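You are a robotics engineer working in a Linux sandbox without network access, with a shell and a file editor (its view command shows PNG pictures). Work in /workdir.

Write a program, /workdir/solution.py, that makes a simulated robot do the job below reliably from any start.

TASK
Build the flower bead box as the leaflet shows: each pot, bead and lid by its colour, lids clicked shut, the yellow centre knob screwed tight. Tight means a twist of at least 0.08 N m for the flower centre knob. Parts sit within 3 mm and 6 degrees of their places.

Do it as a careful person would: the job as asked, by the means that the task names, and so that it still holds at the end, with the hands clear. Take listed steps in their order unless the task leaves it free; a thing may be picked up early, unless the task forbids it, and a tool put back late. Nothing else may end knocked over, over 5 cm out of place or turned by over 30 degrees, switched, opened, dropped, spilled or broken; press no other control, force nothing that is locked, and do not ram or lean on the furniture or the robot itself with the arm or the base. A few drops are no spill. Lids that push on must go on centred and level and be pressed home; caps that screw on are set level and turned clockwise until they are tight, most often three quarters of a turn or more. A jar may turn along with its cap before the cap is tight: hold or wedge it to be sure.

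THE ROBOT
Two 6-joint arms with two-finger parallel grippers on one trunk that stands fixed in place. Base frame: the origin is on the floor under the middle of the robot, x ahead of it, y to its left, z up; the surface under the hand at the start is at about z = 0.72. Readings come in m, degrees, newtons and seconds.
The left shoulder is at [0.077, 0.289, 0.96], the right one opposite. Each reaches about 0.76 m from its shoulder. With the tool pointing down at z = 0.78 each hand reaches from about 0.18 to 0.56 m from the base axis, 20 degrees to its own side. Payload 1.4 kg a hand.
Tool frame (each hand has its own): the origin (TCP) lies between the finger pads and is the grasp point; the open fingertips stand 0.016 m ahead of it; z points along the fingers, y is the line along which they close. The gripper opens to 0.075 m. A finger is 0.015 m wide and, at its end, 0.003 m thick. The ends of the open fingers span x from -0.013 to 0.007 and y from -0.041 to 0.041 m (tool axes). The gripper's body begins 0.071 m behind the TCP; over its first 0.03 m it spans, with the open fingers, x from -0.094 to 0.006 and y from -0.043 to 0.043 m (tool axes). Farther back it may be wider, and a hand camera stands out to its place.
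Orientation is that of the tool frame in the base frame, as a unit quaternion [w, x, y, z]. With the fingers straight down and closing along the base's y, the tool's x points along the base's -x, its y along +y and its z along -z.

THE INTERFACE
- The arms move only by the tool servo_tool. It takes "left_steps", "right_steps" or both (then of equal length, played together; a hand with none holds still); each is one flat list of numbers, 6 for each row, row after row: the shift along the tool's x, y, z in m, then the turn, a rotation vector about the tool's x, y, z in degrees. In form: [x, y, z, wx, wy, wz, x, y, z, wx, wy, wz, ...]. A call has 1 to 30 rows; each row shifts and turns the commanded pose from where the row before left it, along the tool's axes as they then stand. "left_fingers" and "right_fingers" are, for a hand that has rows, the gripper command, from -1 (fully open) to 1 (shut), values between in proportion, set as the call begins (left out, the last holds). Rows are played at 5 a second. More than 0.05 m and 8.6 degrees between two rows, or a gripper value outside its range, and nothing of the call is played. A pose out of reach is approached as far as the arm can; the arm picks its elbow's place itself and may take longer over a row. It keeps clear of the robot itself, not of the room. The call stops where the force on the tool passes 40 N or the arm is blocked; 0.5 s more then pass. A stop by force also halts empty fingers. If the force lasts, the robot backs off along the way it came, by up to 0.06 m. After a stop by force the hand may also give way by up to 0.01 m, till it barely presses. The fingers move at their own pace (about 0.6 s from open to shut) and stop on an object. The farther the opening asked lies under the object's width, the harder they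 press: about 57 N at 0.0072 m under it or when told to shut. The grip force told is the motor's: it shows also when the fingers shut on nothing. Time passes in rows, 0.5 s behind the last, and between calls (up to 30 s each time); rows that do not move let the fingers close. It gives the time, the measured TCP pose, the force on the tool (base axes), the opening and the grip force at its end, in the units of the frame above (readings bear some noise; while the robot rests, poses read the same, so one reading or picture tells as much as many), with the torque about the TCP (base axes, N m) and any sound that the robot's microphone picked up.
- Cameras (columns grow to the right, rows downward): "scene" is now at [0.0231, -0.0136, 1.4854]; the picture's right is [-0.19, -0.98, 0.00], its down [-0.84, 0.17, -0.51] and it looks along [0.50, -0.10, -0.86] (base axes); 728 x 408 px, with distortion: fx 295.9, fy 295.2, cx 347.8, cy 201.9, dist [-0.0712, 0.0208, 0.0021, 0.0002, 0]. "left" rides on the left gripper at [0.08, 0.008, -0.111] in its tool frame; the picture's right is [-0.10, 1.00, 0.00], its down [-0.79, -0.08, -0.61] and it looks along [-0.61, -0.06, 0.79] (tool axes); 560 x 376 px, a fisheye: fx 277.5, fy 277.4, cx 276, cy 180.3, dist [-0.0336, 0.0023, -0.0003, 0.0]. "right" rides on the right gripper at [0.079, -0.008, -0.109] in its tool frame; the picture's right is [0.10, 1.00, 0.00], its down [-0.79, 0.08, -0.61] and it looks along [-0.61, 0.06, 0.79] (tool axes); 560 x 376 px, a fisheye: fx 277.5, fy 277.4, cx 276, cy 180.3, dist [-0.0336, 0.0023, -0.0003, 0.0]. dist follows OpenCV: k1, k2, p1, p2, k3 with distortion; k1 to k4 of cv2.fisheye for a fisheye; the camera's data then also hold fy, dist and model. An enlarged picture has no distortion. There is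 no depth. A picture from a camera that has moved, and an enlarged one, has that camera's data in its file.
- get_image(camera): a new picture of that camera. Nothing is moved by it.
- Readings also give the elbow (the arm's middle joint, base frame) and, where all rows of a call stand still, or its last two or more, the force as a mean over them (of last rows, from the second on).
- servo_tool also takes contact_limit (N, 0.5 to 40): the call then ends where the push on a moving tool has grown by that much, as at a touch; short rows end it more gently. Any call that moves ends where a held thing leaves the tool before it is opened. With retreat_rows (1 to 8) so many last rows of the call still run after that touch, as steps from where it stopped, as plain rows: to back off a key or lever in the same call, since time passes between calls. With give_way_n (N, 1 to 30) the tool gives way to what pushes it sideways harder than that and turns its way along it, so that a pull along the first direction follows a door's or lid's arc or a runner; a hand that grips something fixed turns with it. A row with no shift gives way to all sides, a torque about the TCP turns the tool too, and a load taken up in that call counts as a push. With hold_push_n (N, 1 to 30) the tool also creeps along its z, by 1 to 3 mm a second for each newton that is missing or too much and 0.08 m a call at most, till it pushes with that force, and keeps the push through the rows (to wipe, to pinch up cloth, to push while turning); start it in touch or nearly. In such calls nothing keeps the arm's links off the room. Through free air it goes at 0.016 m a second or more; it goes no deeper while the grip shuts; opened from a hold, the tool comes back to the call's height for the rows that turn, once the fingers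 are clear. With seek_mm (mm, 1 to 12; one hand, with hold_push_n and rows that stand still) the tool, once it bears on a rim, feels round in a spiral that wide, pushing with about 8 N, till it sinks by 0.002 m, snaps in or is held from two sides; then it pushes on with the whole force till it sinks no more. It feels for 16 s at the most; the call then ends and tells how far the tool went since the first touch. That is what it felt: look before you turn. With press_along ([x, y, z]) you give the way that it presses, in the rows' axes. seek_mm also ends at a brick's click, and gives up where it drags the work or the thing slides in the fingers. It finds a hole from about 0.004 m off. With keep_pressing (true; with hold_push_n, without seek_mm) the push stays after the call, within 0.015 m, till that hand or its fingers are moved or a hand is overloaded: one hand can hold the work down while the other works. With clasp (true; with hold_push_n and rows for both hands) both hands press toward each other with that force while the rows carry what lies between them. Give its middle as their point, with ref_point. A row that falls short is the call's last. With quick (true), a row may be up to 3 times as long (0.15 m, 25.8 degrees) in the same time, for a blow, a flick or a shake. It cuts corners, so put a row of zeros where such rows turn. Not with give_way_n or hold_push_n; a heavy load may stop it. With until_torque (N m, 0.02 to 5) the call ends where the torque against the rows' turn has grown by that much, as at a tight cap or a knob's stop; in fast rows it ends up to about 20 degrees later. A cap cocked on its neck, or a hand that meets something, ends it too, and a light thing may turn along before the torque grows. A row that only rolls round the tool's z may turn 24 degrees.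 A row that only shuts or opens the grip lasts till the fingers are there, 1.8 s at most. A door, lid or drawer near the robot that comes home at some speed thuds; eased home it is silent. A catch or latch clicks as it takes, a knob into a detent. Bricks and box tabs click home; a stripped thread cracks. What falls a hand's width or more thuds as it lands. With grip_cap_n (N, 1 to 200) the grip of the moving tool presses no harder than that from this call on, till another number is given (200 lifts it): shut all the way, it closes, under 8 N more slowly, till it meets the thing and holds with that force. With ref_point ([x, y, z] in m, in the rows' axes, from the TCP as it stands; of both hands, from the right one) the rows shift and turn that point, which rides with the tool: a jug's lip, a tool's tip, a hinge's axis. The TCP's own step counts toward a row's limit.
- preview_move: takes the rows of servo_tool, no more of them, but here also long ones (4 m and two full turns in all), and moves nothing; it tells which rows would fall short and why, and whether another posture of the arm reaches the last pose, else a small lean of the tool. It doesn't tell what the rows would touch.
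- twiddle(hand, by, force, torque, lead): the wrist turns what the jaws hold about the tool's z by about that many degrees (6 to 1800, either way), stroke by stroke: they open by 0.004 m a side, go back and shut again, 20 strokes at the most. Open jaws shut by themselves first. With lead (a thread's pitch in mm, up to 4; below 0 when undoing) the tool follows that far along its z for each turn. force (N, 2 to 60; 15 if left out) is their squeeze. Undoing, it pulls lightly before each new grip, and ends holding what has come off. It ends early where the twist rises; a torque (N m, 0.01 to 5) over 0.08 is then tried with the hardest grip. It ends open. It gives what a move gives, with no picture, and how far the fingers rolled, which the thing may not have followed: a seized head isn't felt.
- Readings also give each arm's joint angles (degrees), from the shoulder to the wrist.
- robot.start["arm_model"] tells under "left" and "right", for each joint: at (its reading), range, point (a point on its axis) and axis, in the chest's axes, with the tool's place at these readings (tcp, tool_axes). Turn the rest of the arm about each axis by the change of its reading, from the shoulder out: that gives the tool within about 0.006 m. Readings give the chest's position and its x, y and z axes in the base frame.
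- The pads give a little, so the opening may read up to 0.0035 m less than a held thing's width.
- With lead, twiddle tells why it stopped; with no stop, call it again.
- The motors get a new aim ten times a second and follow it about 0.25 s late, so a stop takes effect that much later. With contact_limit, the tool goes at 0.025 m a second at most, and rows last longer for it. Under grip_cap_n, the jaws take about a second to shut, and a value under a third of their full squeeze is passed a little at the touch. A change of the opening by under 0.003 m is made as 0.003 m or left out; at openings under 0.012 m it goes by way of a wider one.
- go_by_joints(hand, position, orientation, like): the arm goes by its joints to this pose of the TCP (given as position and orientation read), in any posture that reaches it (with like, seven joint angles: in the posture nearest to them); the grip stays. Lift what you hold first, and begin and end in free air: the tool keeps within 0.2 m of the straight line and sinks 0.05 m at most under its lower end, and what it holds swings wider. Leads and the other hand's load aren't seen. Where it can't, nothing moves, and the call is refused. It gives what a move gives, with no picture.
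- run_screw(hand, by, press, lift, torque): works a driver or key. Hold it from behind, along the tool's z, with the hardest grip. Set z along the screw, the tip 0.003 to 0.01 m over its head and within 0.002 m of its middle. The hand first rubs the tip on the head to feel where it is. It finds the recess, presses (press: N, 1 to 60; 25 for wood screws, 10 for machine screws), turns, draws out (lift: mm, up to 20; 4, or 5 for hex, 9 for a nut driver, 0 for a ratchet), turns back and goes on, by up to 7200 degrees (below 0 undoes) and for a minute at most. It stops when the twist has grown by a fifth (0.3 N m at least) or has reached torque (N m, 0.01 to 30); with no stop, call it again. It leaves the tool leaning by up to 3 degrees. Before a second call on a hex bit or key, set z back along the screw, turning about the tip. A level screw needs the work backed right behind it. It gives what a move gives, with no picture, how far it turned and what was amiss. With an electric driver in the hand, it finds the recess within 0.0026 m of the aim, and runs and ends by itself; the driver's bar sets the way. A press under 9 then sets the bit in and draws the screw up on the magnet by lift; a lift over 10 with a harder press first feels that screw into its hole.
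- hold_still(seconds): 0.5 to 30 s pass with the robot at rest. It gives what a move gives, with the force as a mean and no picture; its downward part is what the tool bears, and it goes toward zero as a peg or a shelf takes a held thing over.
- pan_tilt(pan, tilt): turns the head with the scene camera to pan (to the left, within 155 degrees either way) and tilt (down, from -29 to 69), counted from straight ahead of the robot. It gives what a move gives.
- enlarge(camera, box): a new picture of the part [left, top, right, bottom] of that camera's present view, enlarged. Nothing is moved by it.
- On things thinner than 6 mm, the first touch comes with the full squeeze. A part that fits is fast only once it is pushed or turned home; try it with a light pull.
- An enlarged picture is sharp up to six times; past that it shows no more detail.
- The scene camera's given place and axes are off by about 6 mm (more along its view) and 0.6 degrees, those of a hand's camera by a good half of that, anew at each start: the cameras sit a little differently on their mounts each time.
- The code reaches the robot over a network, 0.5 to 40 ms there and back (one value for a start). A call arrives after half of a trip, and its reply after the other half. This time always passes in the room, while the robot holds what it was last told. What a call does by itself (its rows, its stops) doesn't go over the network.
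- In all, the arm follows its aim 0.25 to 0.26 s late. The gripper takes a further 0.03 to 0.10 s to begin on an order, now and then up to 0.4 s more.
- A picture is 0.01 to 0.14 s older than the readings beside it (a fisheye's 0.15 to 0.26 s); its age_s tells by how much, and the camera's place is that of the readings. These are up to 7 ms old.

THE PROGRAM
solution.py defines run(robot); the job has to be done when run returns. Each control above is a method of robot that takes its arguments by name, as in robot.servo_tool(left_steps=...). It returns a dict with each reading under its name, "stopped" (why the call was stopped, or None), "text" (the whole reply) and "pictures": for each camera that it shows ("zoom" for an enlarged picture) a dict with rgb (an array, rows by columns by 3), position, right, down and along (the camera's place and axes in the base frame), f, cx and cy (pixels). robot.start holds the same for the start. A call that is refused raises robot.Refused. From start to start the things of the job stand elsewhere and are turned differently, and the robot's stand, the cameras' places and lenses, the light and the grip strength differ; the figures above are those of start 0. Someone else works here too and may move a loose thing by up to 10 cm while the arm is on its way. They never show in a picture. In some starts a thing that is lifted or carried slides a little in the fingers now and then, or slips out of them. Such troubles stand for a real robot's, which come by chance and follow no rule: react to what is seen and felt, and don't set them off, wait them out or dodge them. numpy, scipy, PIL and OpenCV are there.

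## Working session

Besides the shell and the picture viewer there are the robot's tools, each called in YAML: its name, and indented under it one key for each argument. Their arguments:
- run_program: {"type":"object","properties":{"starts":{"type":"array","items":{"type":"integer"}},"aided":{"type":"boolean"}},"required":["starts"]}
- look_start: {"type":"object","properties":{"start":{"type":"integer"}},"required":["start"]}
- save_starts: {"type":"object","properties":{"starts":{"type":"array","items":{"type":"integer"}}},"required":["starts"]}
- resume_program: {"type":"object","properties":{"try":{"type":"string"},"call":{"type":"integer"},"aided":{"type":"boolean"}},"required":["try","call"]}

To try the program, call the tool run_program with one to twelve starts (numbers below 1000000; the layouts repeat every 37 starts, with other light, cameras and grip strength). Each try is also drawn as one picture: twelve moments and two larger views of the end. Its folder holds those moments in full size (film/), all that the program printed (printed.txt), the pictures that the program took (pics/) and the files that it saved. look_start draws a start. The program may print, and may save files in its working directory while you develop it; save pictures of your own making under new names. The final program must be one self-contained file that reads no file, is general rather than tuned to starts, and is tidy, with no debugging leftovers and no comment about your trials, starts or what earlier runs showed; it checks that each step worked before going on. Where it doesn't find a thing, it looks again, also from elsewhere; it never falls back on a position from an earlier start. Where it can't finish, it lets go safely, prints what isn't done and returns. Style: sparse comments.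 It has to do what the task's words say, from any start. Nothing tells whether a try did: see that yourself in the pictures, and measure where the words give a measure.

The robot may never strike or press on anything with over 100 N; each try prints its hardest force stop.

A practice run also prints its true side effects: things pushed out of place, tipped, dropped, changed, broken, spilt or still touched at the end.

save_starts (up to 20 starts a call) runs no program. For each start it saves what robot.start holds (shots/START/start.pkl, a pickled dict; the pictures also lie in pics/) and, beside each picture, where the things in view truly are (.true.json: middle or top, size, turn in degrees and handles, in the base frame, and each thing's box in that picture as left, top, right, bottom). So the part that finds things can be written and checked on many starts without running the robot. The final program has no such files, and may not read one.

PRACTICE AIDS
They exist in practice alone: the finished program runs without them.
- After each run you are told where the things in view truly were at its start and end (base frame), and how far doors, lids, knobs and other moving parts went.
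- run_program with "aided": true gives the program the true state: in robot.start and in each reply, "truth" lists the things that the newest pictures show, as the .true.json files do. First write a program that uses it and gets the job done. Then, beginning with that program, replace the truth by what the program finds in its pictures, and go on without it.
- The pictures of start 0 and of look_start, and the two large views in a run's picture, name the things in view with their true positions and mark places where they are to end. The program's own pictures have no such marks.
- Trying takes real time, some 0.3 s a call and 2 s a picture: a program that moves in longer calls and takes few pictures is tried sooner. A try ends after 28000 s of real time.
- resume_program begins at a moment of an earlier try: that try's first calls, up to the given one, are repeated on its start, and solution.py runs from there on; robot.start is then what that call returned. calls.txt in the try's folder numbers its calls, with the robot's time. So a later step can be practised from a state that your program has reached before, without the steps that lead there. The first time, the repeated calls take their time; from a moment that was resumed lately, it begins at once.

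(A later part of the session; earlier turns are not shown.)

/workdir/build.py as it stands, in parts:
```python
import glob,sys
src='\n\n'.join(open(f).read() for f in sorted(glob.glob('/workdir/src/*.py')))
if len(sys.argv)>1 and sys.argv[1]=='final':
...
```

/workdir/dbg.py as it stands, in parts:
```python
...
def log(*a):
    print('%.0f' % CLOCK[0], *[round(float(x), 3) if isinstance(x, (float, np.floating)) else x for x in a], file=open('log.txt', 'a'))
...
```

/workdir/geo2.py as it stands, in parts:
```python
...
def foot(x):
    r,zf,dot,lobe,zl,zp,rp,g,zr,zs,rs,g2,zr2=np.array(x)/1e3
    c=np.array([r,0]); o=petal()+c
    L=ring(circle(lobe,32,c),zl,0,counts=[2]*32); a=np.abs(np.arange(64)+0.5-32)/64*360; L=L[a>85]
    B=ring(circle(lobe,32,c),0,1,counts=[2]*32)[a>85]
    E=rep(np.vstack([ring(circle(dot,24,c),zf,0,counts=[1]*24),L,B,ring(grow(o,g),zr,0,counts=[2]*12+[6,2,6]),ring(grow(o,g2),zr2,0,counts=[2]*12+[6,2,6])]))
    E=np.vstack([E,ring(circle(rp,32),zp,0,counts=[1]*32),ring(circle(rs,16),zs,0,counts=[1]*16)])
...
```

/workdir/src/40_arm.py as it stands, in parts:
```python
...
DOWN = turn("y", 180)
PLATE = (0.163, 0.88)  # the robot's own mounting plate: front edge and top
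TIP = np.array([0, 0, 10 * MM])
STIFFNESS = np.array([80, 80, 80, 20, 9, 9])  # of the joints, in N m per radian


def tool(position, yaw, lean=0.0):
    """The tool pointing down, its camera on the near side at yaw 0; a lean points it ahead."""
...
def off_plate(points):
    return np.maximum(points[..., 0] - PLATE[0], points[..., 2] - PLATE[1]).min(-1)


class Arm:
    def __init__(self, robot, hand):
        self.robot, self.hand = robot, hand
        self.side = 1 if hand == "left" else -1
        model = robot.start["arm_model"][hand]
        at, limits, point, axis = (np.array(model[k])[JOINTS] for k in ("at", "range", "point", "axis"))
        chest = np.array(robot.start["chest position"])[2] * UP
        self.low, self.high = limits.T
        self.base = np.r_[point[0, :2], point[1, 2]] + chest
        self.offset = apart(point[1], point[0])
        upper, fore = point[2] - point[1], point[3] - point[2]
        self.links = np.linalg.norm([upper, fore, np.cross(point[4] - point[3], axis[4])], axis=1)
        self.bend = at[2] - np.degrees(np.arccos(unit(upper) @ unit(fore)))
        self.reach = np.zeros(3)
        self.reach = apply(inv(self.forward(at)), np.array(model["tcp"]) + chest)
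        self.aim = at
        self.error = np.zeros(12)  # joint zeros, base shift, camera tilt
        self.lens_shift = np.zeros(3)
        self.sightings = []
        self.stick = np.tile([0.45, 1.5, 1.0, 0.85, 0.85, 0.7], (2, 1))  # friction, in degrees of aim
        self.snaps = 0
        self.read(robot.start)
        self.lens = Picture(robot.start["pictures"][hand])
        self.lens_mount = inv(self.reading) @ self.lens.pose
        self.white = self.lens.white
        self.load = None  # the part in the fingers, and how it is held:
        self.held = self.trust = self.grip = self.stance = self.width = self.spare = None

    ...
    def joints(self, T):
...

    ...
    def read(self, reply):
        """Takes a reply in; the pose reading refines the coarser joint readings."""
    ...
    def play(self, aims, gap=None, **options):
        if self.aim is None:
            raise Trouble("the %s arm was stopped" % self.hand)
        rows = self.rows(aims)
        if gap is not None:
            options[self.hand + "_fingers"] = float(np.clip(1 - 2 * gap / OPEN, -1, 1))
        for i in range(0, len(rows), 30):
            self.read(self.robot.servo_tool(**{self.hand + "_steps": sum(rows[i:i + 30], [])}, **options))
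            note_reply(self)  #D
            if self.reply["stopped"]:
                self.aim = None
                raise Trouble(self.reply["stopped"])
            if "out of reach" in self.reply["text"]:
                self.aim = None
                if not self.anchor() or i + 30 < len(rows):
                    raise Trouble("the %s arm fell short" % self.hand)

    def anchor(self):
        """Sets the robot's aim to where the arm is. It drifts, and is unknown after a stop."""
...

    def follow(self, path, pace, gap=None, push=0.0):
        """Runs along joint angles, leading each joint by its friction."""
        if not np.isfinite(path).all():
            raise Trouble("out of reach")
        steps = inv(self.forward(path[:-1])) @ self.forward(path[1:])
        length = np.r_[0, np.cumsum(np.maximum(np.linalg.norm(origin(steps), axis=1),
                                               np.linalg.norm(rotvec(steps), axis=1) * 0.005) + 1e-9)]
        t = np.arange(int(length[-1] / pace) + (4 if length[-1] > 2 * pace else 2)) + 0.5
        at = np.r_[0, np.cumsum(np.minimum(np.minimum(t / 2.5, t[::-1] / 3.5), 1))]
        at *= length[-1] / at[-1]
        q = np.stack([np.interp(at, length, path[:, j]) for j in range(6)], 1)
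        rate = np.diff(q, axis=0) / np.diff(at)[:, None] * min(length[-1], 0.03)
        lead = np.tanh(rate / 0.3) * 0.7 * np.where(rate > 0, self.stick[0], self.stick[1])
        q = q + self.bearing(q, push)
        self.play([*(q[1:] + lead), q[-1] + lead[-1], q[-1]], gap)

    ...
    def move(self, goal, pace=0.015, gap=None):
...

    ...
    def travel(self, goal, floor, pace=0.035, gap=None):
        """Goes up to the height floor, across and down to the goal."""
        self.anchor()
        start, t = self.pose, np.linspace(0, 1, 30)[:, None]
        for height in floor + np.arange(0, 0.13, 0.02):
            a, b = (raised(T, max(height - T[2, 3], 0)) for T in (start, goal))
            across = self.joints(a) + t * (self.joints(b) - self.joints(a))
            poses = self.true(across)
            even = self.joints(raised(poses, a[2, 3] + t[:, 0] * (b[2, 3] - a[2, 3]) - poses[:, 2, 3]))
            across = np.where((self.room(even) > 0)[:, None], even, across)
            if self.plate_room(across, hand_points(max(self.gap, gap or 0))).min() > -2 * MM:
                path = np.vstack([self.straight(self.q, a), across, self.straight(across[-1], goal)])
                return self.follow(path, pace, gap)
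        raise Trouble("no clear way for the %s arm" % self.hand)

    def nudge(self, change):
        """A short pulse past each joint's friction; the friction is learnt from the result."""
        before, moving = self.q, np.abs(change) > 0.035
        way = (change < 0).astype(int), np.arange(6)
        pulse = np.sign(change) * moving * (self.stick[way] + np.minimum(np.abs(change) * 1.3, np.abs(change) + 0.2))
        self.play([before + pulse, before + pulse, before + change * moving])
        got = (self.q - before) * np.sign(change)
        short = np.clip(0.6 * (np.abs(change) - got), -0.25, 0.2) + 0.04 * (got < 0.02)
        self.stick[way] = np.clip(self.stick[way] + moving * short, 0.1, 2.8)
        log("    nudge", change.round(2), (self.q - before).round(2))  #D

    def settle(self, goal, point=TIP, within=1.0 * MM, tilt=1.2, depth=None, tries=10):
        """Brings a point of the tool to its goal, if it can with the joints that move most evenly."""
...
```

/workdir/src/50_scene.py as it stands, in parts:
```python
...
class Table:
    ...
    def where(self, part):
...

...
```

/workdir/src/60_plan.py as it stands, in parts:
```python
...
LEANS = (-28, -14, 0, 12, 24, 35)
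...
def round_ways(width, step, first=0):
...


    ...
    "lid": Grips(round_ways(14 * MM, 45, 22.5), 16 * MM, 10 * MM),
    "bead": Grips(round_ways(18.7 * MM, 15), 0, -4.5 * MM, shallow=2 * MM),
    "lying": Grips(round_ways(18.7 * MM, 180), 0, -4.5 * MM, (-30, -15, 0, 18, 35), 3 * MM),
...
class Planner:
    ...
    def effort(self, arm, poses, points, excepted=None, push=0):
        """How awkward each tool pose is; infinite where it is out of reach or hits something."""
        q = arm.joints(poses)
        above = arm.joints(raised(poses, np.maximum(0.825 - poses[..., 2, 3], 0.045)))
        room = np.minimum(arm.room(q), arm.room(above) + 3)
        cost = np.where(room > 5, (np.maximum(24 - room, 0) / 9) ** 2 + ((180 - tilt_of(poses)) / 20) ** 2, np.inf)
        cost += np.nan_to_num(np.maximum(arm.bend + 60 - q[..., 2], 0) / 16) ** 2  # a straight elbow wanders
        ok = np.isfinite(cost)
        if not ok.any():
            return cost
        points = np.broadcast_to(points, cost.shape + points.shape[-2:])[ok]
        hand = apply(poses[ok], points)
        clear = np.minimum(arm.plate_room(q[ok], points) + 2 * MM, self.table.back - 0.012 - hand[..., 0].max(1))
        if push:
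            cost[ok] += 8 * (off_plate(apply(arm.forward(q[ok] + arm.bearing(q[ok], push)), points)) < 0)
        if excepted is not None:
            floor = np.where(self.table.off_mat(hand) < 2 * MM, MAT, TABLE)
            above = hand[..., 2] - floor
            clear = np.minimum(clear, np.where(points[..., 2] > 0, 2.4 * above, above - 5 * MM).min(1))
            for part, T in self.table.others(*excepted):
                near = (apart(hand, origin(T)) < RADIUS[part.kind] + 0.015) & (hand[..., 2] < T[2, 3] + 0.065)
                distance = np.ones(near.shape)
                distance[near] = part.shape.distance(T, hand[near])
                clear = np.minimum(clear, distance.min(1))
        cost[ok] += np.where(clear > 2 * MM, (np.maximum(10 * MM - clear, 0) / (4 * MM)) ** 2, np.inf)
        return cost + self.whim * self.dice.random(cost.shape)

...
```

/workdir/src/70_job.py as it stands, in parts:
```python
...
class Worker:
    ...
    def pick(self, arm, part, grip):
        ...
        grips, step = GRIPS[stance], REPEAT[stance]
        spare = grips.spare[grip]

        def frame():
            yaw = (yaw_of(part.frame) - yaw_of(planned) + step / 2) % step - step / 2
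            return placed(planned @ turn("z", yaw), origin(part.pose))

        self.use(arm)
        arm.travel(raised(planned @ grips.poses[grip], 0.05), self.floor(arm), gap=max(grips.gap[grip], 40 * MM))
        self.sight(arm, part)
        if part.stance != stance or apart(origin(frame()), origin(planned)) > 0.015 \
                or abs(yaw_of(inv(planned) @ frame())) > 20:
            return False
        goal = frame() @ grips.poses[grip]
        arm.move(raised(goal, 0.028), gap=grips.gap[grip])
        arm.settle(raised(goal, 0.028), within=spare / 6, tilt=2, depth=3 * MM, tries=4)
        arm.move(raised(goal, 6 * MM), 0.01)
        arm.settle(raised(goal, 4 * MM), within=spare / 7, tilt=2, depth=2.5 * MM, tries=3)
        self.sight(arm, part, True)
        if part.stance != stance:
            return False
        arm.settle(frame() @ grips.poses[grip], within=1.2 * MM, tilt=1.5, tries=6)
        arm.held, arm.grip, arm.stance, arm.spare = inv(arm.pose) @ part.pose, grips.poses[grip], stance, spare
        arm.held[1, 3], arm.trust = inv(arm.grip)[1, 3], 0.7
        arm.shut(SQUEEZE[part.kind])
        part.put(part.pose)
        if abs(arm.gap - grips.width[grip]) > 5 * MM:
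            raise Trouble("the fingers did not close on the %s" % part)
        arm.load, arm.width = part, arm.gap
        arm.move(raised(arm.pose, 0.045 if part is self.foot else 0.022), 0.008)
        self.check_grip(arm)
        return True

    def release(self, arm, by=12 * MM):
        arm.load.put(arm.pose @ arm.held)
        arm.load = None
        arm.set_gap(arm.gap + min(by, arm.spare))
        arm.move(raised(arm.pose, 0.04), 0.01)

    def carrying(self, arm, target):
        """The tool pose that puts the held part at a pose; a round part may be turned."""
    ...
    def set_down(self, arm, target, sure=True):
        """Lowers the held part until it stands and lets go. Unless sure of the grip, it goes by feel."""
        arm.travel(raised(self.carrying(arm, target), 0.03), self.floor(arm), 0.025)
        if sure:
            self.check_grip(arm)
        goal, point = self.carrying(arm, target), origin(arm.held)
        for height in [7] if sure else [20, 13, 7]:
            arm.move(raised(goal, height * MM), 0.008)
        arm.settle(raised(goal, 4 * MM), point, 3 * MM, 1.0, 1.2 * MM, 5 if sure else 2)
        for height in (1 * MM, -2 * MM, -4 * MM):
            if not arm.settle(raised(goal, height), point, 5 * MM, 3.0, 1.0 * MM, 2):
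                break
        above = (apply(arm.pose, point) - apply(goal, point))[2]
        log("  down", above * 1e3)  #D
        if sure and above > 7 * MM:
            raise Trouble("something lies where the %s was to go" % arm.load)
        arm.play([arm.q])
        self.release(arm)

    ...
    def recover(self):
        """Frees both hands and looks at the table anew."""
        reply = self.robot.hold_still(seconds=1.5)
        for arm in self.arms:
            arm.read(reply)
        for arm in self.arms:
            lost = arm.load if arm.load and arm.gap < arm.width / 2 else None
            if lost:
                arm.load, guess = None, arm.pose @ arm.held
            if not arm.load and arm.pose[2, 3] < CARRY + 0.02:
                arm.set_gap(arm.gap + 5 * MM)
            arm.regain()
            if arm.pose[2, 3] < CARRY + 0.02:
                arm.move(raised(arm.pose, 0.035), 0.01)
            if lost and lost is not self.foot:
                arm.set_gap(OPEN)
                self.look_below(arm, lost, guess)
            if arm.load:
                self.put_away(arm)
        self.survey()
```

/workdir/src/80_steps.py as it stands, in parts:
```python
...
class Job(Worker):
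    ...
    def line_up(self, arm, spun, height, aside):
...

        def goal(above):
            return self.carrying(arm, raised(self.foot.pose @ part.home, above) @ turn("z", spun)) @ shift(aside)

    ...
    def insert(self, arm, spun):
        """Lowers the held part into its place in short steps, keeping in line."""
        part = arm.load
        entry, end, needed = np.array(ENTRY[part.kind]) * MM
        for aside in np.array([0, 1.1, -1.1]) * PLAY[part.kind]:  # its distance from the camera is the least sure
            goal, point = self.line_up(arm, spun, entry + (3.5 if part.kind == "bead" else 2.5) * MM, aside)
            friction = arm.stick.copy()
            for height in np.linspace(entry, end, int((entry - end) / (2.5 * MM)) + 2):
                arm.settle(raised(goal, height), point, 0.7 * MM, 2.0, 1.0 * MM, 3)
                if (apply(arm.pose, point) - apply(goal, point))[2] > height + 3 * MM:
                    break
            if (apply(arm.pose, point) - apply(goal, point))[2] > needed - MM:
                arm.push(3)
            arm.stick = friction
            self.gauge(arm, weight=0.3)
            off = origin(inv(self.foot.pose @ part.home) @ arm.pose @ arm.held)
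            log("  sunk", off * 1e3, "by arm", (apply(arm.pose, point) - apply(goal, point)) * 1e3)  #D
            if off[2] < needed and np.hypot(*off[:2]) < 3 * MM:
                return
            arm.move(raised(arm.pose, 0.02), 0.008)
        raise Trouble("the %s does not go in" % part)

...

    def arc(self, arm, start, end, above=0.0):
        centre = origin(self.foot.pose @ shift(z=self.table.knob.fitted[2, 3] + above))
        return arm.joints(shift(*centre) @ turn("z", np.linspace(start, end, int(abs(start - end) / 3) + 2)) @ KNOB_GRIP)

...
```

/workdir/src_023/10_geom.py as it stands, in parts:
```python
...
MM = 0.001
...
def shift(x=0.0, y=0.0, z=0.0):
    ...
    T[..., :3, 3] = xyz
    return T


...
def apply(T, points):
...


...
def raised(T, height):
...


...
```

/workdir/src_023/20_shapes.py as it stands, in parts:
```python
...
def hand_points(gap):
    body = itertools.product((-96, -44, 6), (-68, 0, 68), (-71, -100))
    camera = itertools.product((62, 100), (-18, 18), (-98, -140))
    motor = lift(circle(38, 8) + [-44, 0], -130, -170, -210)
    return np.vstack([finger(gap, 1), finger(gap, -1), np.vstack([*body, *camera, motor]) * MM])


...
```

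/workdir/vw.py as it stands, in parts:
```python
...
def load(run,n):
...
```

```bash
cd /workdir && cat > fr.py <<'E'
import pickle,numpy as np,sys,glob,re
np.set_printoptions(precision=2,suppress=True,linewidth=200)
def taus(run):
    out=[]; f=open(run+'/tau.pkl','rb')
    while True:
        try: out.append(pickle.load(f))
        except EOFError: return out
def nudges(run):
    T=taus(run); ts=np.array([t[1] for t in T]); stick={h:np.tile([0.45,1.5,1.0,0.85,0.85,0.7],(2,1)) for h in ('left','right')}
    out=[]; k=0; keep=None; hand=None; phase='free'; ev=0
    for l in open(run+'/log.txt'):
        w=l.split()
        if len(w)<2: continue
        if w[1]=='miss': keep=stick[hand].copy() if hand else None; mark=len(out)
        if w[1]=='sunk':
            if keep is not None: stick[hand]=keep
            for o in out[mark:]: o['contact']=True
        if w[1] in('route','STEP') or w[1]=='see' and w[2]=='held' : ev+=0
        if w[1]!='nudge': continue
        c,g=[np.array(x.split(),float) for x in re.findall(r'\[([^\]]*)\]',l)]
        t=float(w[0]); cand=[i for i in np.where(np.abs(ts-t)<0.51)[0] if i>k]
        if not cand: continue
        k=min(cand,key=lambda i:np.abs(T[i][5]-T[i-1][5]-g).max()); hand=T[k][0]
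        mv=np.abs(c)>0.035; way=(c<0).astype(int),np.arange(6); S=stick[hand][way].copy()
        P=mv*(S+np.minimum(np.abs(c)*1.3,np.abs(c)+0.2)); got=g*np.sign(c)
        stick[hand][way]=np.clip(S+mv*(np.clip(0.6*(np.abs(c)-got),-0.25,0.2)+0.04*(got<0.02)),0.1,2.8)
        out.append(dict(t=t,hand=hand,c=c,g=g,got=got,P=P,S=S,q=T[k][5],mv=mv,contact=False,all=stick[hand].copy(),e0=T[k-1][2],e1=T[k][2]))
    return out
if __name__=='__main__':
    N=nudges('runs/'+sys.argv[1]); j=int(sys.argv[2])
    for n in N:
        if n['mv'][j] and float(sys.argv[3])<n['t']<float(sys.argv[4]) and n['hand'][0]==sys.argv[5]: print(int(n['t']),'C' if n['contact'] else ' ','want %.2f got %.2f S %.2f eff %.2f'%(n['c'][j],n['g'][j],n['S'][j],n['P'][j]-n['got'][j]),n['q'][1:4].round(0),'e0 %.2f'%n['e0'][j])
E
python3 fr.py 025_start45 1 0 620 r
```

```text
94   want 0.74 got 0.53 S 1.50 eff 1.91 [54. 80. 46.] e0 0.48
95   want 0.73 got 0.38 S 1.63 eff 2.18 [54. 80. 46.] e0 0.21
96   want 0.28 got 0.05 S 1.83 eff 2.14 [54. 80. 46.] e0 0.34
97   want 0.23 got 0.31 S 1.96 eff 1.95 [54. 80. 46.] e0 0.23
98   want -0.09 got -0.03 S 1.50 eff 1.59 [54. 80. 46.] e0 -0.08
118   want 0.47 got 1.24 S 1.92 eff 1.29 [ 37. 116.  28.] e0 -0.07
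119   want -0.68 got -0.93 S 1.54 eff 1.49 [ 36. 116.  28.] e0 -0.77
120   want 0.71 got 1.23 S 1.67 eff 1.35 [ 37. 116.  27.] e0 0.25
122   want -0.52 got -0.01 S 1.39 eff 2.05 [ 37. 116.  27.] e0 -0.53
133   want 0.65 got 0.17 S 1.42 eff 2.09 [63. 50. 66.] e0 0.64
134   want 0.52 got 0.81 S 1.62 eff 1.48 [64. 50. 66.] e0 0.48
137   want 0.98 got 0.74 S 1.44 eff 1.88 [65. 52. 62.] e0 0.92
139   want 0.63 got 0.51 S 1.59 eff 1.89 [66. 52. 62.] e0 0.24
140   want 0.19 got 0.59 S 1.66 eff 1.31 [66. 52. 62.] e0 0.12
141   want -0.35 got -0.07 S 1.63 eff 2.01 [66. 52. 62.] e0 -0.40
142   want -0.30 got -0.01 S 1.79 eff 2.17 [66. 52. 62.] e0 -0.28
143   want -0.30 got -0.10 S 2.01 eff 2.30 [66. 52. 61.] e0 -0.29
144   want -0.24 got 0.01 S 2.13 eff 2.45 [66. 52. 62.] e0 -0.20
159   want -0.27 got -0.07 S 2.32 eff 2.60 [46. 93. 42.] e0 -0.60
160   want -0.24 got -0.00 S 2.44 eff 2.75 [46. 93. 42.] e0 -0.20
161   want -0.21 got -0.01 S 2.62 eff 2.89 [46. 93. 42.] e0 -0.24
162   want -0.20 got 0.00 S 2.78 eff 3.04 [46. 93. 42.] e0 -0.20
164   want -0.32 got -0.07 S 2.80 eff 3.15 [46. 93. 42.] e0 -0.20
165   want 0.20 got 0.21 S 1.42 eff 1.47 [46. 93. 41.] e0 -0.24
166   want 0.45 got 0.11 S 1.41 eff 1.89 [46. 93. 41.] e0 -0.01
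167   want 0.34 got 0.01 S 1.61 eff 2.04 [46. 93. 41.] e0 0.34
```

```bash
cd /workdir && cat > fr2.py <<'E'
from fr import *
runs=sorted(glob.glob('runs/025*')); D=[]
for r in runs:
    for n in nudges(r):
        if not n['contact']: n['run']=r[-2:]+n['hand'][0]; D.append(n)
pickle.dump(D,open('nud.pkl','wb'))
def feats(q):
    a=np.radians(q); return [1,np.sin(a[1]),np.sin(a[1]+a[2]),np.sin(a[1]+a[2]+a[3])]
for j in range(6):
    for s in (1,-1):
        d=[n for n in D if n['mv'][j] and n['c'][j]*s>0]; m=[n for n in d if n['got'][j]>0.15]
        if len(m)<20: print(j,s,len(d),len(m)); continue
        eff=np.array([n['P'][j]-n['got'][j] for n in m]); X=np.array([feats(n['q']) for n in m]); b=np.linalg.lstsq(X,eff,rcond=None)[0]; r=eff-X@b
        ids=np.array([n['run'] for n in m]); r2=r-np.array([r[ids==i].mean() for i in ids])
        err=np.array([n['got'][j]-abs(n['c'][j]) for n in d])
        print(j,s,len(d),len(m),'eff %.2f sd %.2f'%(eff.mean(),eff.std()),'fit',b,'res %.2f within-arm %.2f'%(r.std(),r2.std()),'| err mean %.2f sd %.2f'%(err.mean(),err.std()),'pct',np.percentile(err,[5,50,95,99]))
for i in sorted({n['run'] for n in D}):
    o=[]
    for j in (0,1,3,4,5):
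        for s in (1,-1):
            m=[n['P'][j]-n['got'][j] for n in D if n['run']==i and n['mv'][j] and n['c'][j]*s>0 and n['got'][j]>0.15]; o.append(np.median(m) if len(m)>3 else np.nan)
    print(i,np.array(o))
E
python3 fr2.py
```

```text
0 1 50 46 eff 0.69 sd 0.09 fit [ 0.7  -0.5   0.51 -0.22] res 0.08 within-arm 0.06 | err mean -0.06 sd 0.09 pct [-0.21 -0.07  0.1   0.11]
0 -1 34 28 eff 0.70 sd 0.11 fit [ 0.96 -0.03 -0.32  0.04] res 0.11 within-arm 0.04 | err mean -0.10 sd 0.12 pct [-0.28 -0.08  0.13  0.14]
1 1 1411 909 eff 1.49 sd 0.29 fit [0.64 0.99 0.18 0.31] res 0.24 within-arm 0.23 | err mean 0.02 sd 0.28 pct [-0.38 -0.03  0.55  0.8 ]
1 -1 980 468 eff 1.97 sd 0.33 fit [ 0.81  1.12  0.59 -0.02] res 0.24 within-arm 0.22 | err mean 0.02 sd 0.30 pct [-0.35 -0.06  0.57  1.12]
2 1 8 8
2 -1 2 2
3 1 755 391 eff 0.82 sd 0.23 fit [ 1.01 -0.12 -0.15  0.2 ] res 0.23 within-arm 0.21 | err mean 0.01 sd 0.18 pct [-0.23 -0.01  0.33  0.55]
3 -1 1605 1084 eff 0.89 sd 0.34 fit [ 1.29 -0.21 -0.39  0.56] res 0.32 within-arm 0.29 | err mean -0.01 sd 0.33 pct [-0.44 -0.01  0.43  0.7 ]
4 1 1081 648 eff 1.01 sd 0.28 fit [ 0.93  0.64 -0.54 -0.08] res 0.28 within-arm 0.25 | err mean -0.01 sd 0.21 pct [-0.22  0.    0.23  0.6 ]
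4 -1 1272 817 eff 1.00 sd 0.25 fit [ 1.06  0.41 -0.5  -0.07] res 0.24 within-arm 0.21 | err mean -0.00 sd 0.18 pct [-0.19  0.    0.21  0.49]
5 1 996 480 eff 0.84 sd 0.19 fit [0.77 0.04 0.06 0.03] res 0.19 within-arm 0.14 | err mean 0.01 sd 0.12 pct [-0.19  0.    0.21  0.3 ]
5 -1 1068 549 eff 0.85 sd 0.18 fit [ 0.91 -0.36  0.27 -0.02] res 0.18 within-arm 0.15 | err mean 0.00 sd 0.12 pct [-0.19  0.    0.21  0.29]
38l [0.77  nan 1.49 2.02 0.67 0.7  0.94 0.92 0.72 0.62]
38r [ nan  nan 1.46 1.93 0.86 0.95 1.07 1.05 0.68 0.71]
39l [ nan  nan 1.38 1.87 0.76 0.69 0.9  0.83 0.75 0.79]
39r [ nan  nan 1.61 1.9  1.04 0.98 1.07 1.   0.73 0.74]
42l [ nan  nan 1.55 2.02 1.09 1.03 1.09 1.02 1.11 1.03]
42r [0.79  nan 1.53 2.11 0.85 0.82 0.89 0.93 0.92 0.82]
45l [ nan  nan 1.51 2.07 0.74 0.74 1.14 1.13 0.69 0.7 ]
45r [0.61  nan 1.4  1.95 0.94 0.96 0.94 0.93 0.99 1.  ]
46l [ nan  nan 1.4  1.61 0.77 0.72 0.85 0.95 0.81 0.81]
46r [ nan  nan 1.84  nan  nan 0.73  nan 1.14  nan 0.91]
50l [ nan  nan 1.48 2.1  0.85 1.   1.16 1.1  0.68 0.73]
50r [ nan  nan 1.52 1.87 0.72 0.83 1.04 1.13 0.79 0.85]
51l [ nan  nan 1.55 1.81 0.8  1.02 0.86 0.91 0.98 0.92]
51r [ nan  nan 1.52 1.88 0.93 0.95 1.13 1.06 1.08 0.96]
52l [ nan  nan 1.34 1.88 0.78 0.94 1.09 1.13 0.65 0.73]
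52r [ nan  nan 1.43 1.88 0.69 0.74 0.84 0.97 0.82 0.87]
53l [0.68  nan 1.48 1.88 0.79 0.83 0.92 0.9  0.85 0.8 ]
53r [ nan  nan 1.61 2.2  0.82 0.98 0.81 0.77 0.86 0.88]
54l [ nan  nan 1.4  1.78 0.77 0.78 0.88 0.86 0.97 1.01]
54r [ nan  nan 1.45 2.11 0.6  0.75 0.84 0.79 0.82 0.73]
55l [ nan  nan 1.34 1.83 0.89 0.91 1.03 1.24 0.69 0.76]
56l [ nan  nan 1.38 2.13 0.95 1.05 1.08 1.22 0.87 0.95]
56r [ nan  nan 1.62 2.32 0.78 0.76 1.05 0.99 0.85 0.89]
```

```bash
cd /workdir && cat > fr3.py <<'E'
from fr import *
from scipy.optimize import least_squares
D=pickle.load(open('nud.pkl','rb'))
def sp(x,w): return w*np.logaddexp(0,x/w)
for j in (1,3,4,5):
    d=[n for n in D if n['mv'][j]]; s=np.array([np.sign(n['c'][j]) for n in d]); P=np.array([n['P'][j] for n in d]); got=np.array([n['got'][j] for n in d])
    a=np.radians([n['q'] for n in d]); e0=np.array([n['e0'][j] for n in d])*s; ids=[n['run'] for n in d]; t=np.array([n['t'] for n in d])
    base=np.c_[np.ones(len(d)),np.sin(a[:,1]),np.sin(a[:,1]+a[:,2]),np.sin(a[:,1:4].sum(1))]
    oth=np.array([n['g'] for n in d])*s[:,None]; oth[:,j]=0
    for name,X in (('const',np.c_[base[:,0],s]),('posture',np.c_[base,base*s[:,None]]),('+e0',np.c_[base,base*s[:,None],e0])):
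        def pred(x,adapt):
            B=X@x[5:]; slope,w,g1,g2,dec=x[:5]
            if not adapt: return slope*sp(P-B,abs(w))
            out=np.zeros(len(d)); st={}
            for i in range(len(d)):
                o=st.setdefault(ids[i],[0,0,0,-99])   # common, bias, slow
                if t[i]-o[3]>5: o[0]*=dec; o[1]*=dec
                o[3]=t[i]; out[i]=slope*sp(P[i]-B[i]-o[0]-s[i]*o[1],abs(w)); e=np.clip(out[i]-got[i],-0.5,0.5); o[0]+=g1*e; o[1]+=g2*e*s[i]
            return out
        x0=np.r_[0.8,0.1,0.2,0.1,0.7,1,np.zeros(X.shape[1]-1)]
        r=least_squares(lambda x:pred(x,False)-got,x0,loss='soft_l1',f_scale=0.3)
        x=r.x.copy(); x[2:5]=x0[2:5]; r2=least_squares(lambda x:pred(x,True)-got,x,loss='soft_l1',f_scale=0.3,max_nfev=15)
        print(j,name,'rms %.3f adaptive %.3f'%(r.fun.std(),r2.fun.std()),r2.x,'now %.3f'%np.std(got-np.array([abs(n['c'][j]) for n in d])))
E
time python3 fr3.py; python3 stats.py 025 | grep -A0 -E "'looks'|'n'\)|'time'|press"
```

```text
1 const rms 0.292 adaptive 0.235 [ 1.17  0.14  0.47  0.23  0.27  1.89 -0.26] now 0.288
1 posture rms 0.232 adaptive 0.207 [ 1.15  0.13  0.23  0.35  0.28  0.83  1.19  0.32  0.32  0.13 -0.77  0.17  0.05] now 0.288
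1 +e0 rms 0.230 adaptive 0.207 [ 1.14  0.14  0.22  0.38  0.26  0.82  1.21  0.34  0.33  0.12 -0.81  0.22  0.07 -0.05] now 0.288
3 const rms 0.279 adaptive 0.237 [0.76 0.14 0.38 0.56 0.26 0.81 0.04] now 0.290
3 posture rms 0.278 adaptive 0.237 [ 0.76  0.14  0.37  0.55  0.27  0.92 -0.1  -0.05  0.07  0.04  0.04 -0.04  0.02] now 0.290
3 +e0 rms 0.271 adaptive 0.230 [ 0.8   0.12  0.37  0.44  0.36  0.86  0.01 -0.13  0.01  0.07 -0.16  0.11  0.02  0.24] now 0.290
4 const rms 0.202 adaptive 0.138 [0.82 0.15 0.55 0.54 0.34 0.96 0.01] now 0.194
4 posture rms 0.200 adaptive 0.137 [ 0.82  0.15  0.54  0.54  0.32  1.02  0.16 -0.26 -0.03  0.   -0.12  0.14  0.05] now 0.194
4 +e0 rms 0.193 adaptive 0.136 [ 0.84  0.15  0.55  0.5   0.36  1.02  0.15 -0.24 -0.02  0.   -0.11  0.12  0.05  0.1 ] now 0.194
5 const rms 0.122 adaptive 0.110 [0.95 0.23 0.15 0.05 0.97 1.05 0.01] now 0.121
5 posture rms 0.120 adaptive 0.110 [ 0.95  0.23  0.15  0.04  0.97  0.97  0.16 -0.05 -0.04 -0.03 -0.03  0.08  0.02] now 0.121
5 +e0 rms 0.120 adaptive 0.110 [ 0.95  0.21  0.16  0.06  0.96  0.94  0.19 -0.08 -0.05 -0.02 -0.04  0.08  0.01  0.08] now 0.121
('bead', 'looks') 52 mean 1.6 sd 0.9 min 1 max 6
('bead', 'n') 52 mean 1.06 sd 0.3 min 1 max 3
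--
('bead', 'time') 52 mean 56.33 sd 11.6 min 42.0 max 103.0
--
('knob', 'looks') 10 mean 1.7 sd 0.78 min 1 max 3
('knob', 'n') 10 mean 1.0 sd 0.0 min 1 max 1
--
('knob', 'time') 10 mean 373.1 sd 19.68 min 346.0 max 418.0
--
('lid', 'looks') 50 mean 1.94 sd 1.07 min 1 max 6
('lid', 'n') 50 mean 1.12 sd 0.38 min 1 max 3
('lid', 'press') 50 mean 21.46 sd 2.05 min 16.0 max 28.0
--
('lid', 'time') 50 mean 59.32 sd 14.02 min 46.0 max 107.0
--
('pot', 'looks') 60 mean 1.77 sd 0.88 min 1 max 5
('pot', 'n') 60 mean 1.05 sd 0.22 min 1 max 2
--
('pot', 'time') 60 mean 56.8 sd 14.61 min 39.0 max 98.0
real	0m22.069s
user	0m36.764s
sys	0m0.061s
```

```bash
cd /workdir && cat > fr4.py <<'E'
from fr import *
from scipy.optimize import least_squares
D=pickle.load(open('nud.pkl','rb'))
print([(n['c'][2],n['g'][2],round(n['P'][2],2)) for n in D if n['mv'][2]])
def sp(x,w): return w*np.logaddexp(0,x/w)
for j in (1,3,4,5,0):
    d=[n for n in D if n['mv'][j]]; s=np.array([np.sign(n['c'][j]) for n in d]); P=np.array([n['P'][j] for n in d]); got=np.array([n['got'][j] for n in d])
    a=np.radians([n['q'] for n in d]); ids=[n['run'] for n in d]; t=np.array([n['t'] for n in d]); one=np.ones(len(d))
    sets={'const':np.c_[one,s]}
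    if j==1: sets={'sin':np.c_[one,s,np.sin(a[:,1]),s*np.sin(a[:,1])],'sin+':np.c_[one,s,np.sin(a[:,1]),s*np.sin(a[:,1]),np.sin(a[:,1:4].sum(1))]}
    for name,X in sets.items():
      for fixed in (None,(0.14,0.25,0.45,0.75,0.3)):
        def pred(x):
            B=X@x[6:]; slope=x[0]; w,g1,g2,d1,d2=x[1:6] if fixed is None else fixed
            out=np.zeros(len(d)); st={}
            for i in range(len(d)):
                o=st.setdefault(ids[i],[0,0,-99])
                if t[i]-o[2]>8: o[0]*=d1; o[1]*=d2
                o[2]=t[i]; out[i]=slope*sp(P[i]-B[i]-o[0]-s[i]*o[1],abs(w)); e=min(max(out[i]-got[i],-0.5),0.5); o[0]+=g1*e; o[1]+=g2*e*s[i]
            return out
        x0=np.r_[0.8,0.14,0.2,0.3,0.7,0.3,1,np.zeros(X.shape[1]-1)]
        r=least_squares(lambda x:np.r_[pred(x)-got,0.01*(x-x0)],x0,loss='soft_l1',f_scale=0.3,max_nfev=20)
        print(j,name,'rms %.3f'%r.fun[:len(d)].std(),r.x)
E
time python3 fr4.py
```

```text
[(np.float64(2.5), np.float64(2.39), np.float64(3.7)), (np.float64(2.46), np.float64(1.99), np.float64(3.73)), (np.float64(2.13), np.float64(2.21), np.float64(3.6)), (np.float64(1.98), np.float64(2.11), np.float64(3.4)), (np.float64(2.41), np.float64(2.88), np.float64(3.75)), (np.float64(2.0), np.float64(2.05), np.float64(3.09)), (np.float64(1.69), np.float64(1.71), np.float64(2.75)), (np.float64(-2.37), np.float64(-1.67), np.float64(3.57)), (np.float64(1.42), np.float64(1.58), np.float64(2.62)), (np.float64(-2.5), np.float64(-1.49), np.float64(3.7))]
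1 sin rms 0.209 [ 1.15  0.13  0.24  0.32  0.31  0.27  0.84  0.08  1.49 -0.53]
1 sin rms 0.215 [ 1.16  0.14  0.2   0.3   0.7   0.3   0.86  0.1   1.46 -0.56]
1 sin+ rms 0.208 [ 1.15  0.13  0.24  0.33  0.22  0.29  0.81  0.12  1.52 -0.59  0.39]
1 sin+ rms 0.213 [ 1.16  0.14  0.2   0.3   0.7   0.3   0.84  0.15  1.48 -0.63  0.34]
3 const rms 0.237 [0.76 0.13 0.33 0.6  0.39 0.19 0.8  0.03]
3 const rms 0.243 [0.77 0.14 0.2  0.3  0.7  0.3  0.81 0.02]
4 const rms 0.137 [0.82 0.14 0.43 0.65 0.55 0.22 0.95 0.01]
4 const rms 0.146 [0.82 0.14 0.2  0.3  0.7  0.3  0.95 0.02]
5 const rms 0.107 [ 0.89  0.19  0.12  0.34  1.   -0.03  0.97  0.  ]
5 const rms 0.111 [0.8  0.14 0.2  0.3  0.7  0.3  0.87 0.01]
0 const rms 0.094 [ 0.8   0.04  0.69  0.33 -0.    0.8   0.61 -0.01]
0 const rms 0.098 [ 0.84  0.14  0.2   0.3   0.7   0.3   0.65 -0.02]
real	0m6.453s
user	0m12.343s
sys	0m0.051s
```

```bash
cd /workdir && cp -r src src_025 && cat > ed.py <<'E'
def sub(f,a,b,n=1):
    p='/workdir/src/'+f; s=open(p).read(); assert s.count(a)==n,(f,a,s.count(a)); open(p,'w').write(s.replace(a,b))
E
python3 - <<'E'
from ed import sub
f='40_arm.py'
sub(f,'''PLATE = (0.163, 0.88)  # the robot's own mounting plate: front edge and top
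''','''PLATE = (0.163, 0.766, 0.868)  # the robot's own mounting plate: front edge, underside and top
''')
sub(f,'''STIFFNESS = np.array([80, 80, 80, 20, 9, 9])  # of the joints, in N m per radian
''','''STIFFNESS = np.array([80, 80, 80, 20, 9, 9])  # of the joints, in N m per radian
FRICTION = np.array([0.65, 0.85, 1.15, 0.8, 0.95, 0.87])  # in degrees by which the aim must lead
RESPONSE = np.array([0.84, 1.15, 1.0, 0.77, 0.82, 0.8])  # travel for each degree of a pulse beyond that
''')
sub(f,'''    return np.maximum(points[..., 0] - PLATE[0], points[..., 2] - PLATE[1]).min(-1)
''','''    x, z = points[..., 0], points[..., 2]
    return np.maximum(x - PLATE[0], np.maximum(PLATE[1] - z, z - PLATE[2])).min(-1)


def above(T, height):
    """A tool pose raised; close to the plate, it draws away from it as well."""
    return shift(np.clip(PLATE[0] + 0.045 - T[..., 0, 3], 0, 0.8 * height), 0, height) @ T
''')
sub(f,'''        self.stick = np.tile([0.45, 1.5, 1.0, 0.85, 0.85, 0.7], (2, 1))  # friction, in degrees of aim
''','''        self.stick = np.zeros((2, 6))  # friction learnt on the spot: alike both ways, and one-sided
''')
sub(f,'''    def follow(self, path''','''    def friction(self, q, way):
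        weight = np.sin(np.radians(q)) * [0, 1, 0, 0, 0, 0]  # the shoulder's grows with the arm's reach
        return FRICTION + weight * (1.47 - 0.42 * way) + self.stick[0] + way * self.stick[1]

    def follow(self, path''')
sub(f,'''0.7 * np.where(rate > 0, self.stick[0], self.stick[1])''','''0.65 * self.friction(q[1:], np.sign(rate))''')
sub(f,'''        self.anchor()
        start, t''','''        self.anchor()
        self.stick *= [[0.6], [0.25]]
        start, t''')
sub(f,'''a, b = (raised(T, max(height''','''a, b = (above(T, max(height''')
s=open('/workdir/src/'+f).read(); a=s.index('        before, moving = self.q'); b=s.index('        log("    nudge"')
s=s[:a]+'''        before, way = self.q, np.sign(change) * (np.abs(change) > 0.035)
        beyond = 0.14 * np.log(np.expm1(np.maximum(np.abs(change), 0.03) / RESPONSE / 0.14))
        pulse = way * (self.friction(before, way) + beyond)
        self.play([before + pulse, before + pulse, before + change * np.abs(way)])
        short = np.clip(way * (before + change - self.q), -0.5, 0.5)
        self.stick = np.clip(self.stick + [0.25 * short, 0.45 * short * way], -0.7, 0.7)
'''+s[b:]
open('/workdir/src/'+f,'w').write(s)
sub(f,'''(self.q - before).round(2))  #D''','''(self.q - before).round(2), self.stick[:, 1].round(2))  #D''')
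sub('20_shapes.py','''(-68, 0, 68), (-71, -100))''','''(-68, 0, 68), (-71, -85, -100))''')
f='60_plan.py'
sub(f,'''        above = arm.joints(raised(poses, np.maximum(0.825 - poses[..., 2, 3], 0.045)))
        room = np.minimum(arm.room(q), arm.room(above) + 3)
''','''        higher = arm.joints(above(poses, np.maximum(0.825 - poses[..., 2, 3], 0.045)))
        room = np.minimum(arm.room(q), arm.room(higher) + 3)
''')
sub(f,'''            above = hand[..., 2] - floor
            clear = np.minimum(clear, np.where(points[..., 2] > 0, 2.4 * above, above - 5 * MM).min(1))
''','''            height = hand[..., 2] - floor
            clear = np.minimum(clear, np.where(points[..., 2] > 0, 2.4 * height, height - 5 * MM).min(1))
''')
sub(f,'''round_ways(18.7 * MM, 15), 0, -4.5 * MM, shallow=2 * MM)''','''round_ways(18.7 * MM, 15), 0, -4.5 * MM, (-35, *LEANS), 2 * MM)''')
f='70_job.py'
sub(f,'arm.travel(raised(planned @ grips.poses[grip], 0.05)','arm.travel(above(planned @ grips.poses[grip], 0.05)')
sub(f,'raised(goal, 0.028)','above(goal, 0.028)',2)
sub(f,'arm.move(raised(arm.pose, 0.045 if','arm.move(above(arm.pose, 0.045 if')
sub(f,'arm.move(raised(arm.pose, 0.04), 0.01)','arm.move(above(arm.pose, 0.04), 0.01)')
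sub(f,'arm.move(raised(arm.pose, 0.035), 0.01)','arm.move(above(arm.pose, 0.035), 0.01)')
sub(f,'''        for height in (1 * MM, -2 * MM, -4 * MM):
            if not arm.settle(raised(goal, height), point, 5 * MM, 3.0, 1.0 * MM, 2):
                break
        above = (apply(arm.pose, point) - apply(goal, point))[2]
        log("  down", above * 1e3)  #D
        if sure and above > 7 * MM:
''','''        friction = arm.stick.copy()
        for height in (1 * MM, -2 * MM, -4 * MM):
            if not arm.settle(raised(goal, height), point, 5 * MM, 3.0, 1.0 * MM, 2):
                break
        arm.stick = friction
        height = (apply(arm.pose, point) - apply(goal, point))[2]
        log("  down", height * 1e3)  #D
        if sure and height > 7 * MM:
''')
f='80_steps.py'
sub(f,'''        def goal(above):
            return self.carrying(arm, raised(self.foot.pose @ part.home, above)''','''        def goal(over):
            return self.carrying(arm, raised(self.foot.pose @ part.home, over)''')
sub(f,'''def arc(self, arm, start, end, above=0.0):''','''def arc(self, arm, start, end, over=0.0):''')
sub(f,'''fitted[2, 3] + above))''','''fitted[2, 3] + over))''')
E
grep -n "above" src/*.py | grep -v '"""' | cut -c1-150; sed -n '/def in_the_way/,/self.site, self.plan/p' src/80_steps.py
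```

```text
src/40_arm.py:23:def above(T, height):
src/40_arm.py:272:            a, b = (above(T, max(height - T[2, 3], 0)) for T in (start, goal))
src/50_scene.py:6:HOME = {"pot": 0.0, "bead": 11.2 * MM, "lid": 18.2 * MM, "knob": 41.2 * MM, "foot": 0.0}  # above its seat or the table
src/60_plan.py:4:CARRY = 0.79  # what is carried stays above this height
src/60_plan.py:47:        higher = arm.joints(above(poses, np.maximum(0.825 - poses[..., 2, 3], 0.045)))
src/70_job.py:161:        arm.travel(above(planned @ grips.poses[grip], 0.05), self.floor(arm), gap=max(grips.gap[grip], 40 * MM))
src/70_job.py:167:        arm.move(above(goal, 0.028), gap=grips.gap[grip])
src/70_job.py:168:        arm.settle(above(goal, 0.028), within=spare / 6, tilt=2, depth=3 * MM, tries=4)
src/70_job.py:182:        arm.move(above(arm.pose, 0.045 if part is self.foot else 0.022), 0.008)
src/70_job.py:190:        arm.move(above(arm.pose, 0.04), 0.01)
src/70_job.py:275:                arm.move(above(arm.pose, 0.035), 0.01)
src/80_steps.py:3:# Heights above a part's place, in mm: where it first meets the foot, how far it is lowered, and how far it must get.
        def in_the_way(y):
            return [p for p, T in table.others(self.foot) if apart(origin(T), (x, y)) < 0.112 + RADIUS[p.kind]]

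        y = min(np.arange(-0.03, 0.031, 0.01), key=lambda y: len(in_the_way(y)) + 20 * abs(y))
        self.plan.site = site = shift(x, y, table.surface((x, y)))
        for part in in_the_way(y):
            self.set_down(*self.bring(part, functools.partial(self.plan.spots_for, part, 30), False))
        if apart(origin(self.foot.pose), (x, y)) > 0.015:
            yaws = 72 * np.floor(yaw_of(self.foot.pose) / 72) + np.array([0, 72])
            self.set_down(*self.bring(self.foot, lambda: site @ turn("z", yaws), False))
            self.survey()
        if apart(origin(self.foot.pose), (x, y)) > 0.025:
            raise Trouble("the foot does not stand in its place")
        for arm in self.arms[::-1]:
            self.calibrate(arm, ((80, 0), (0, -10), (-80, 0)))
        self.site, self.plan.site = site, None
```

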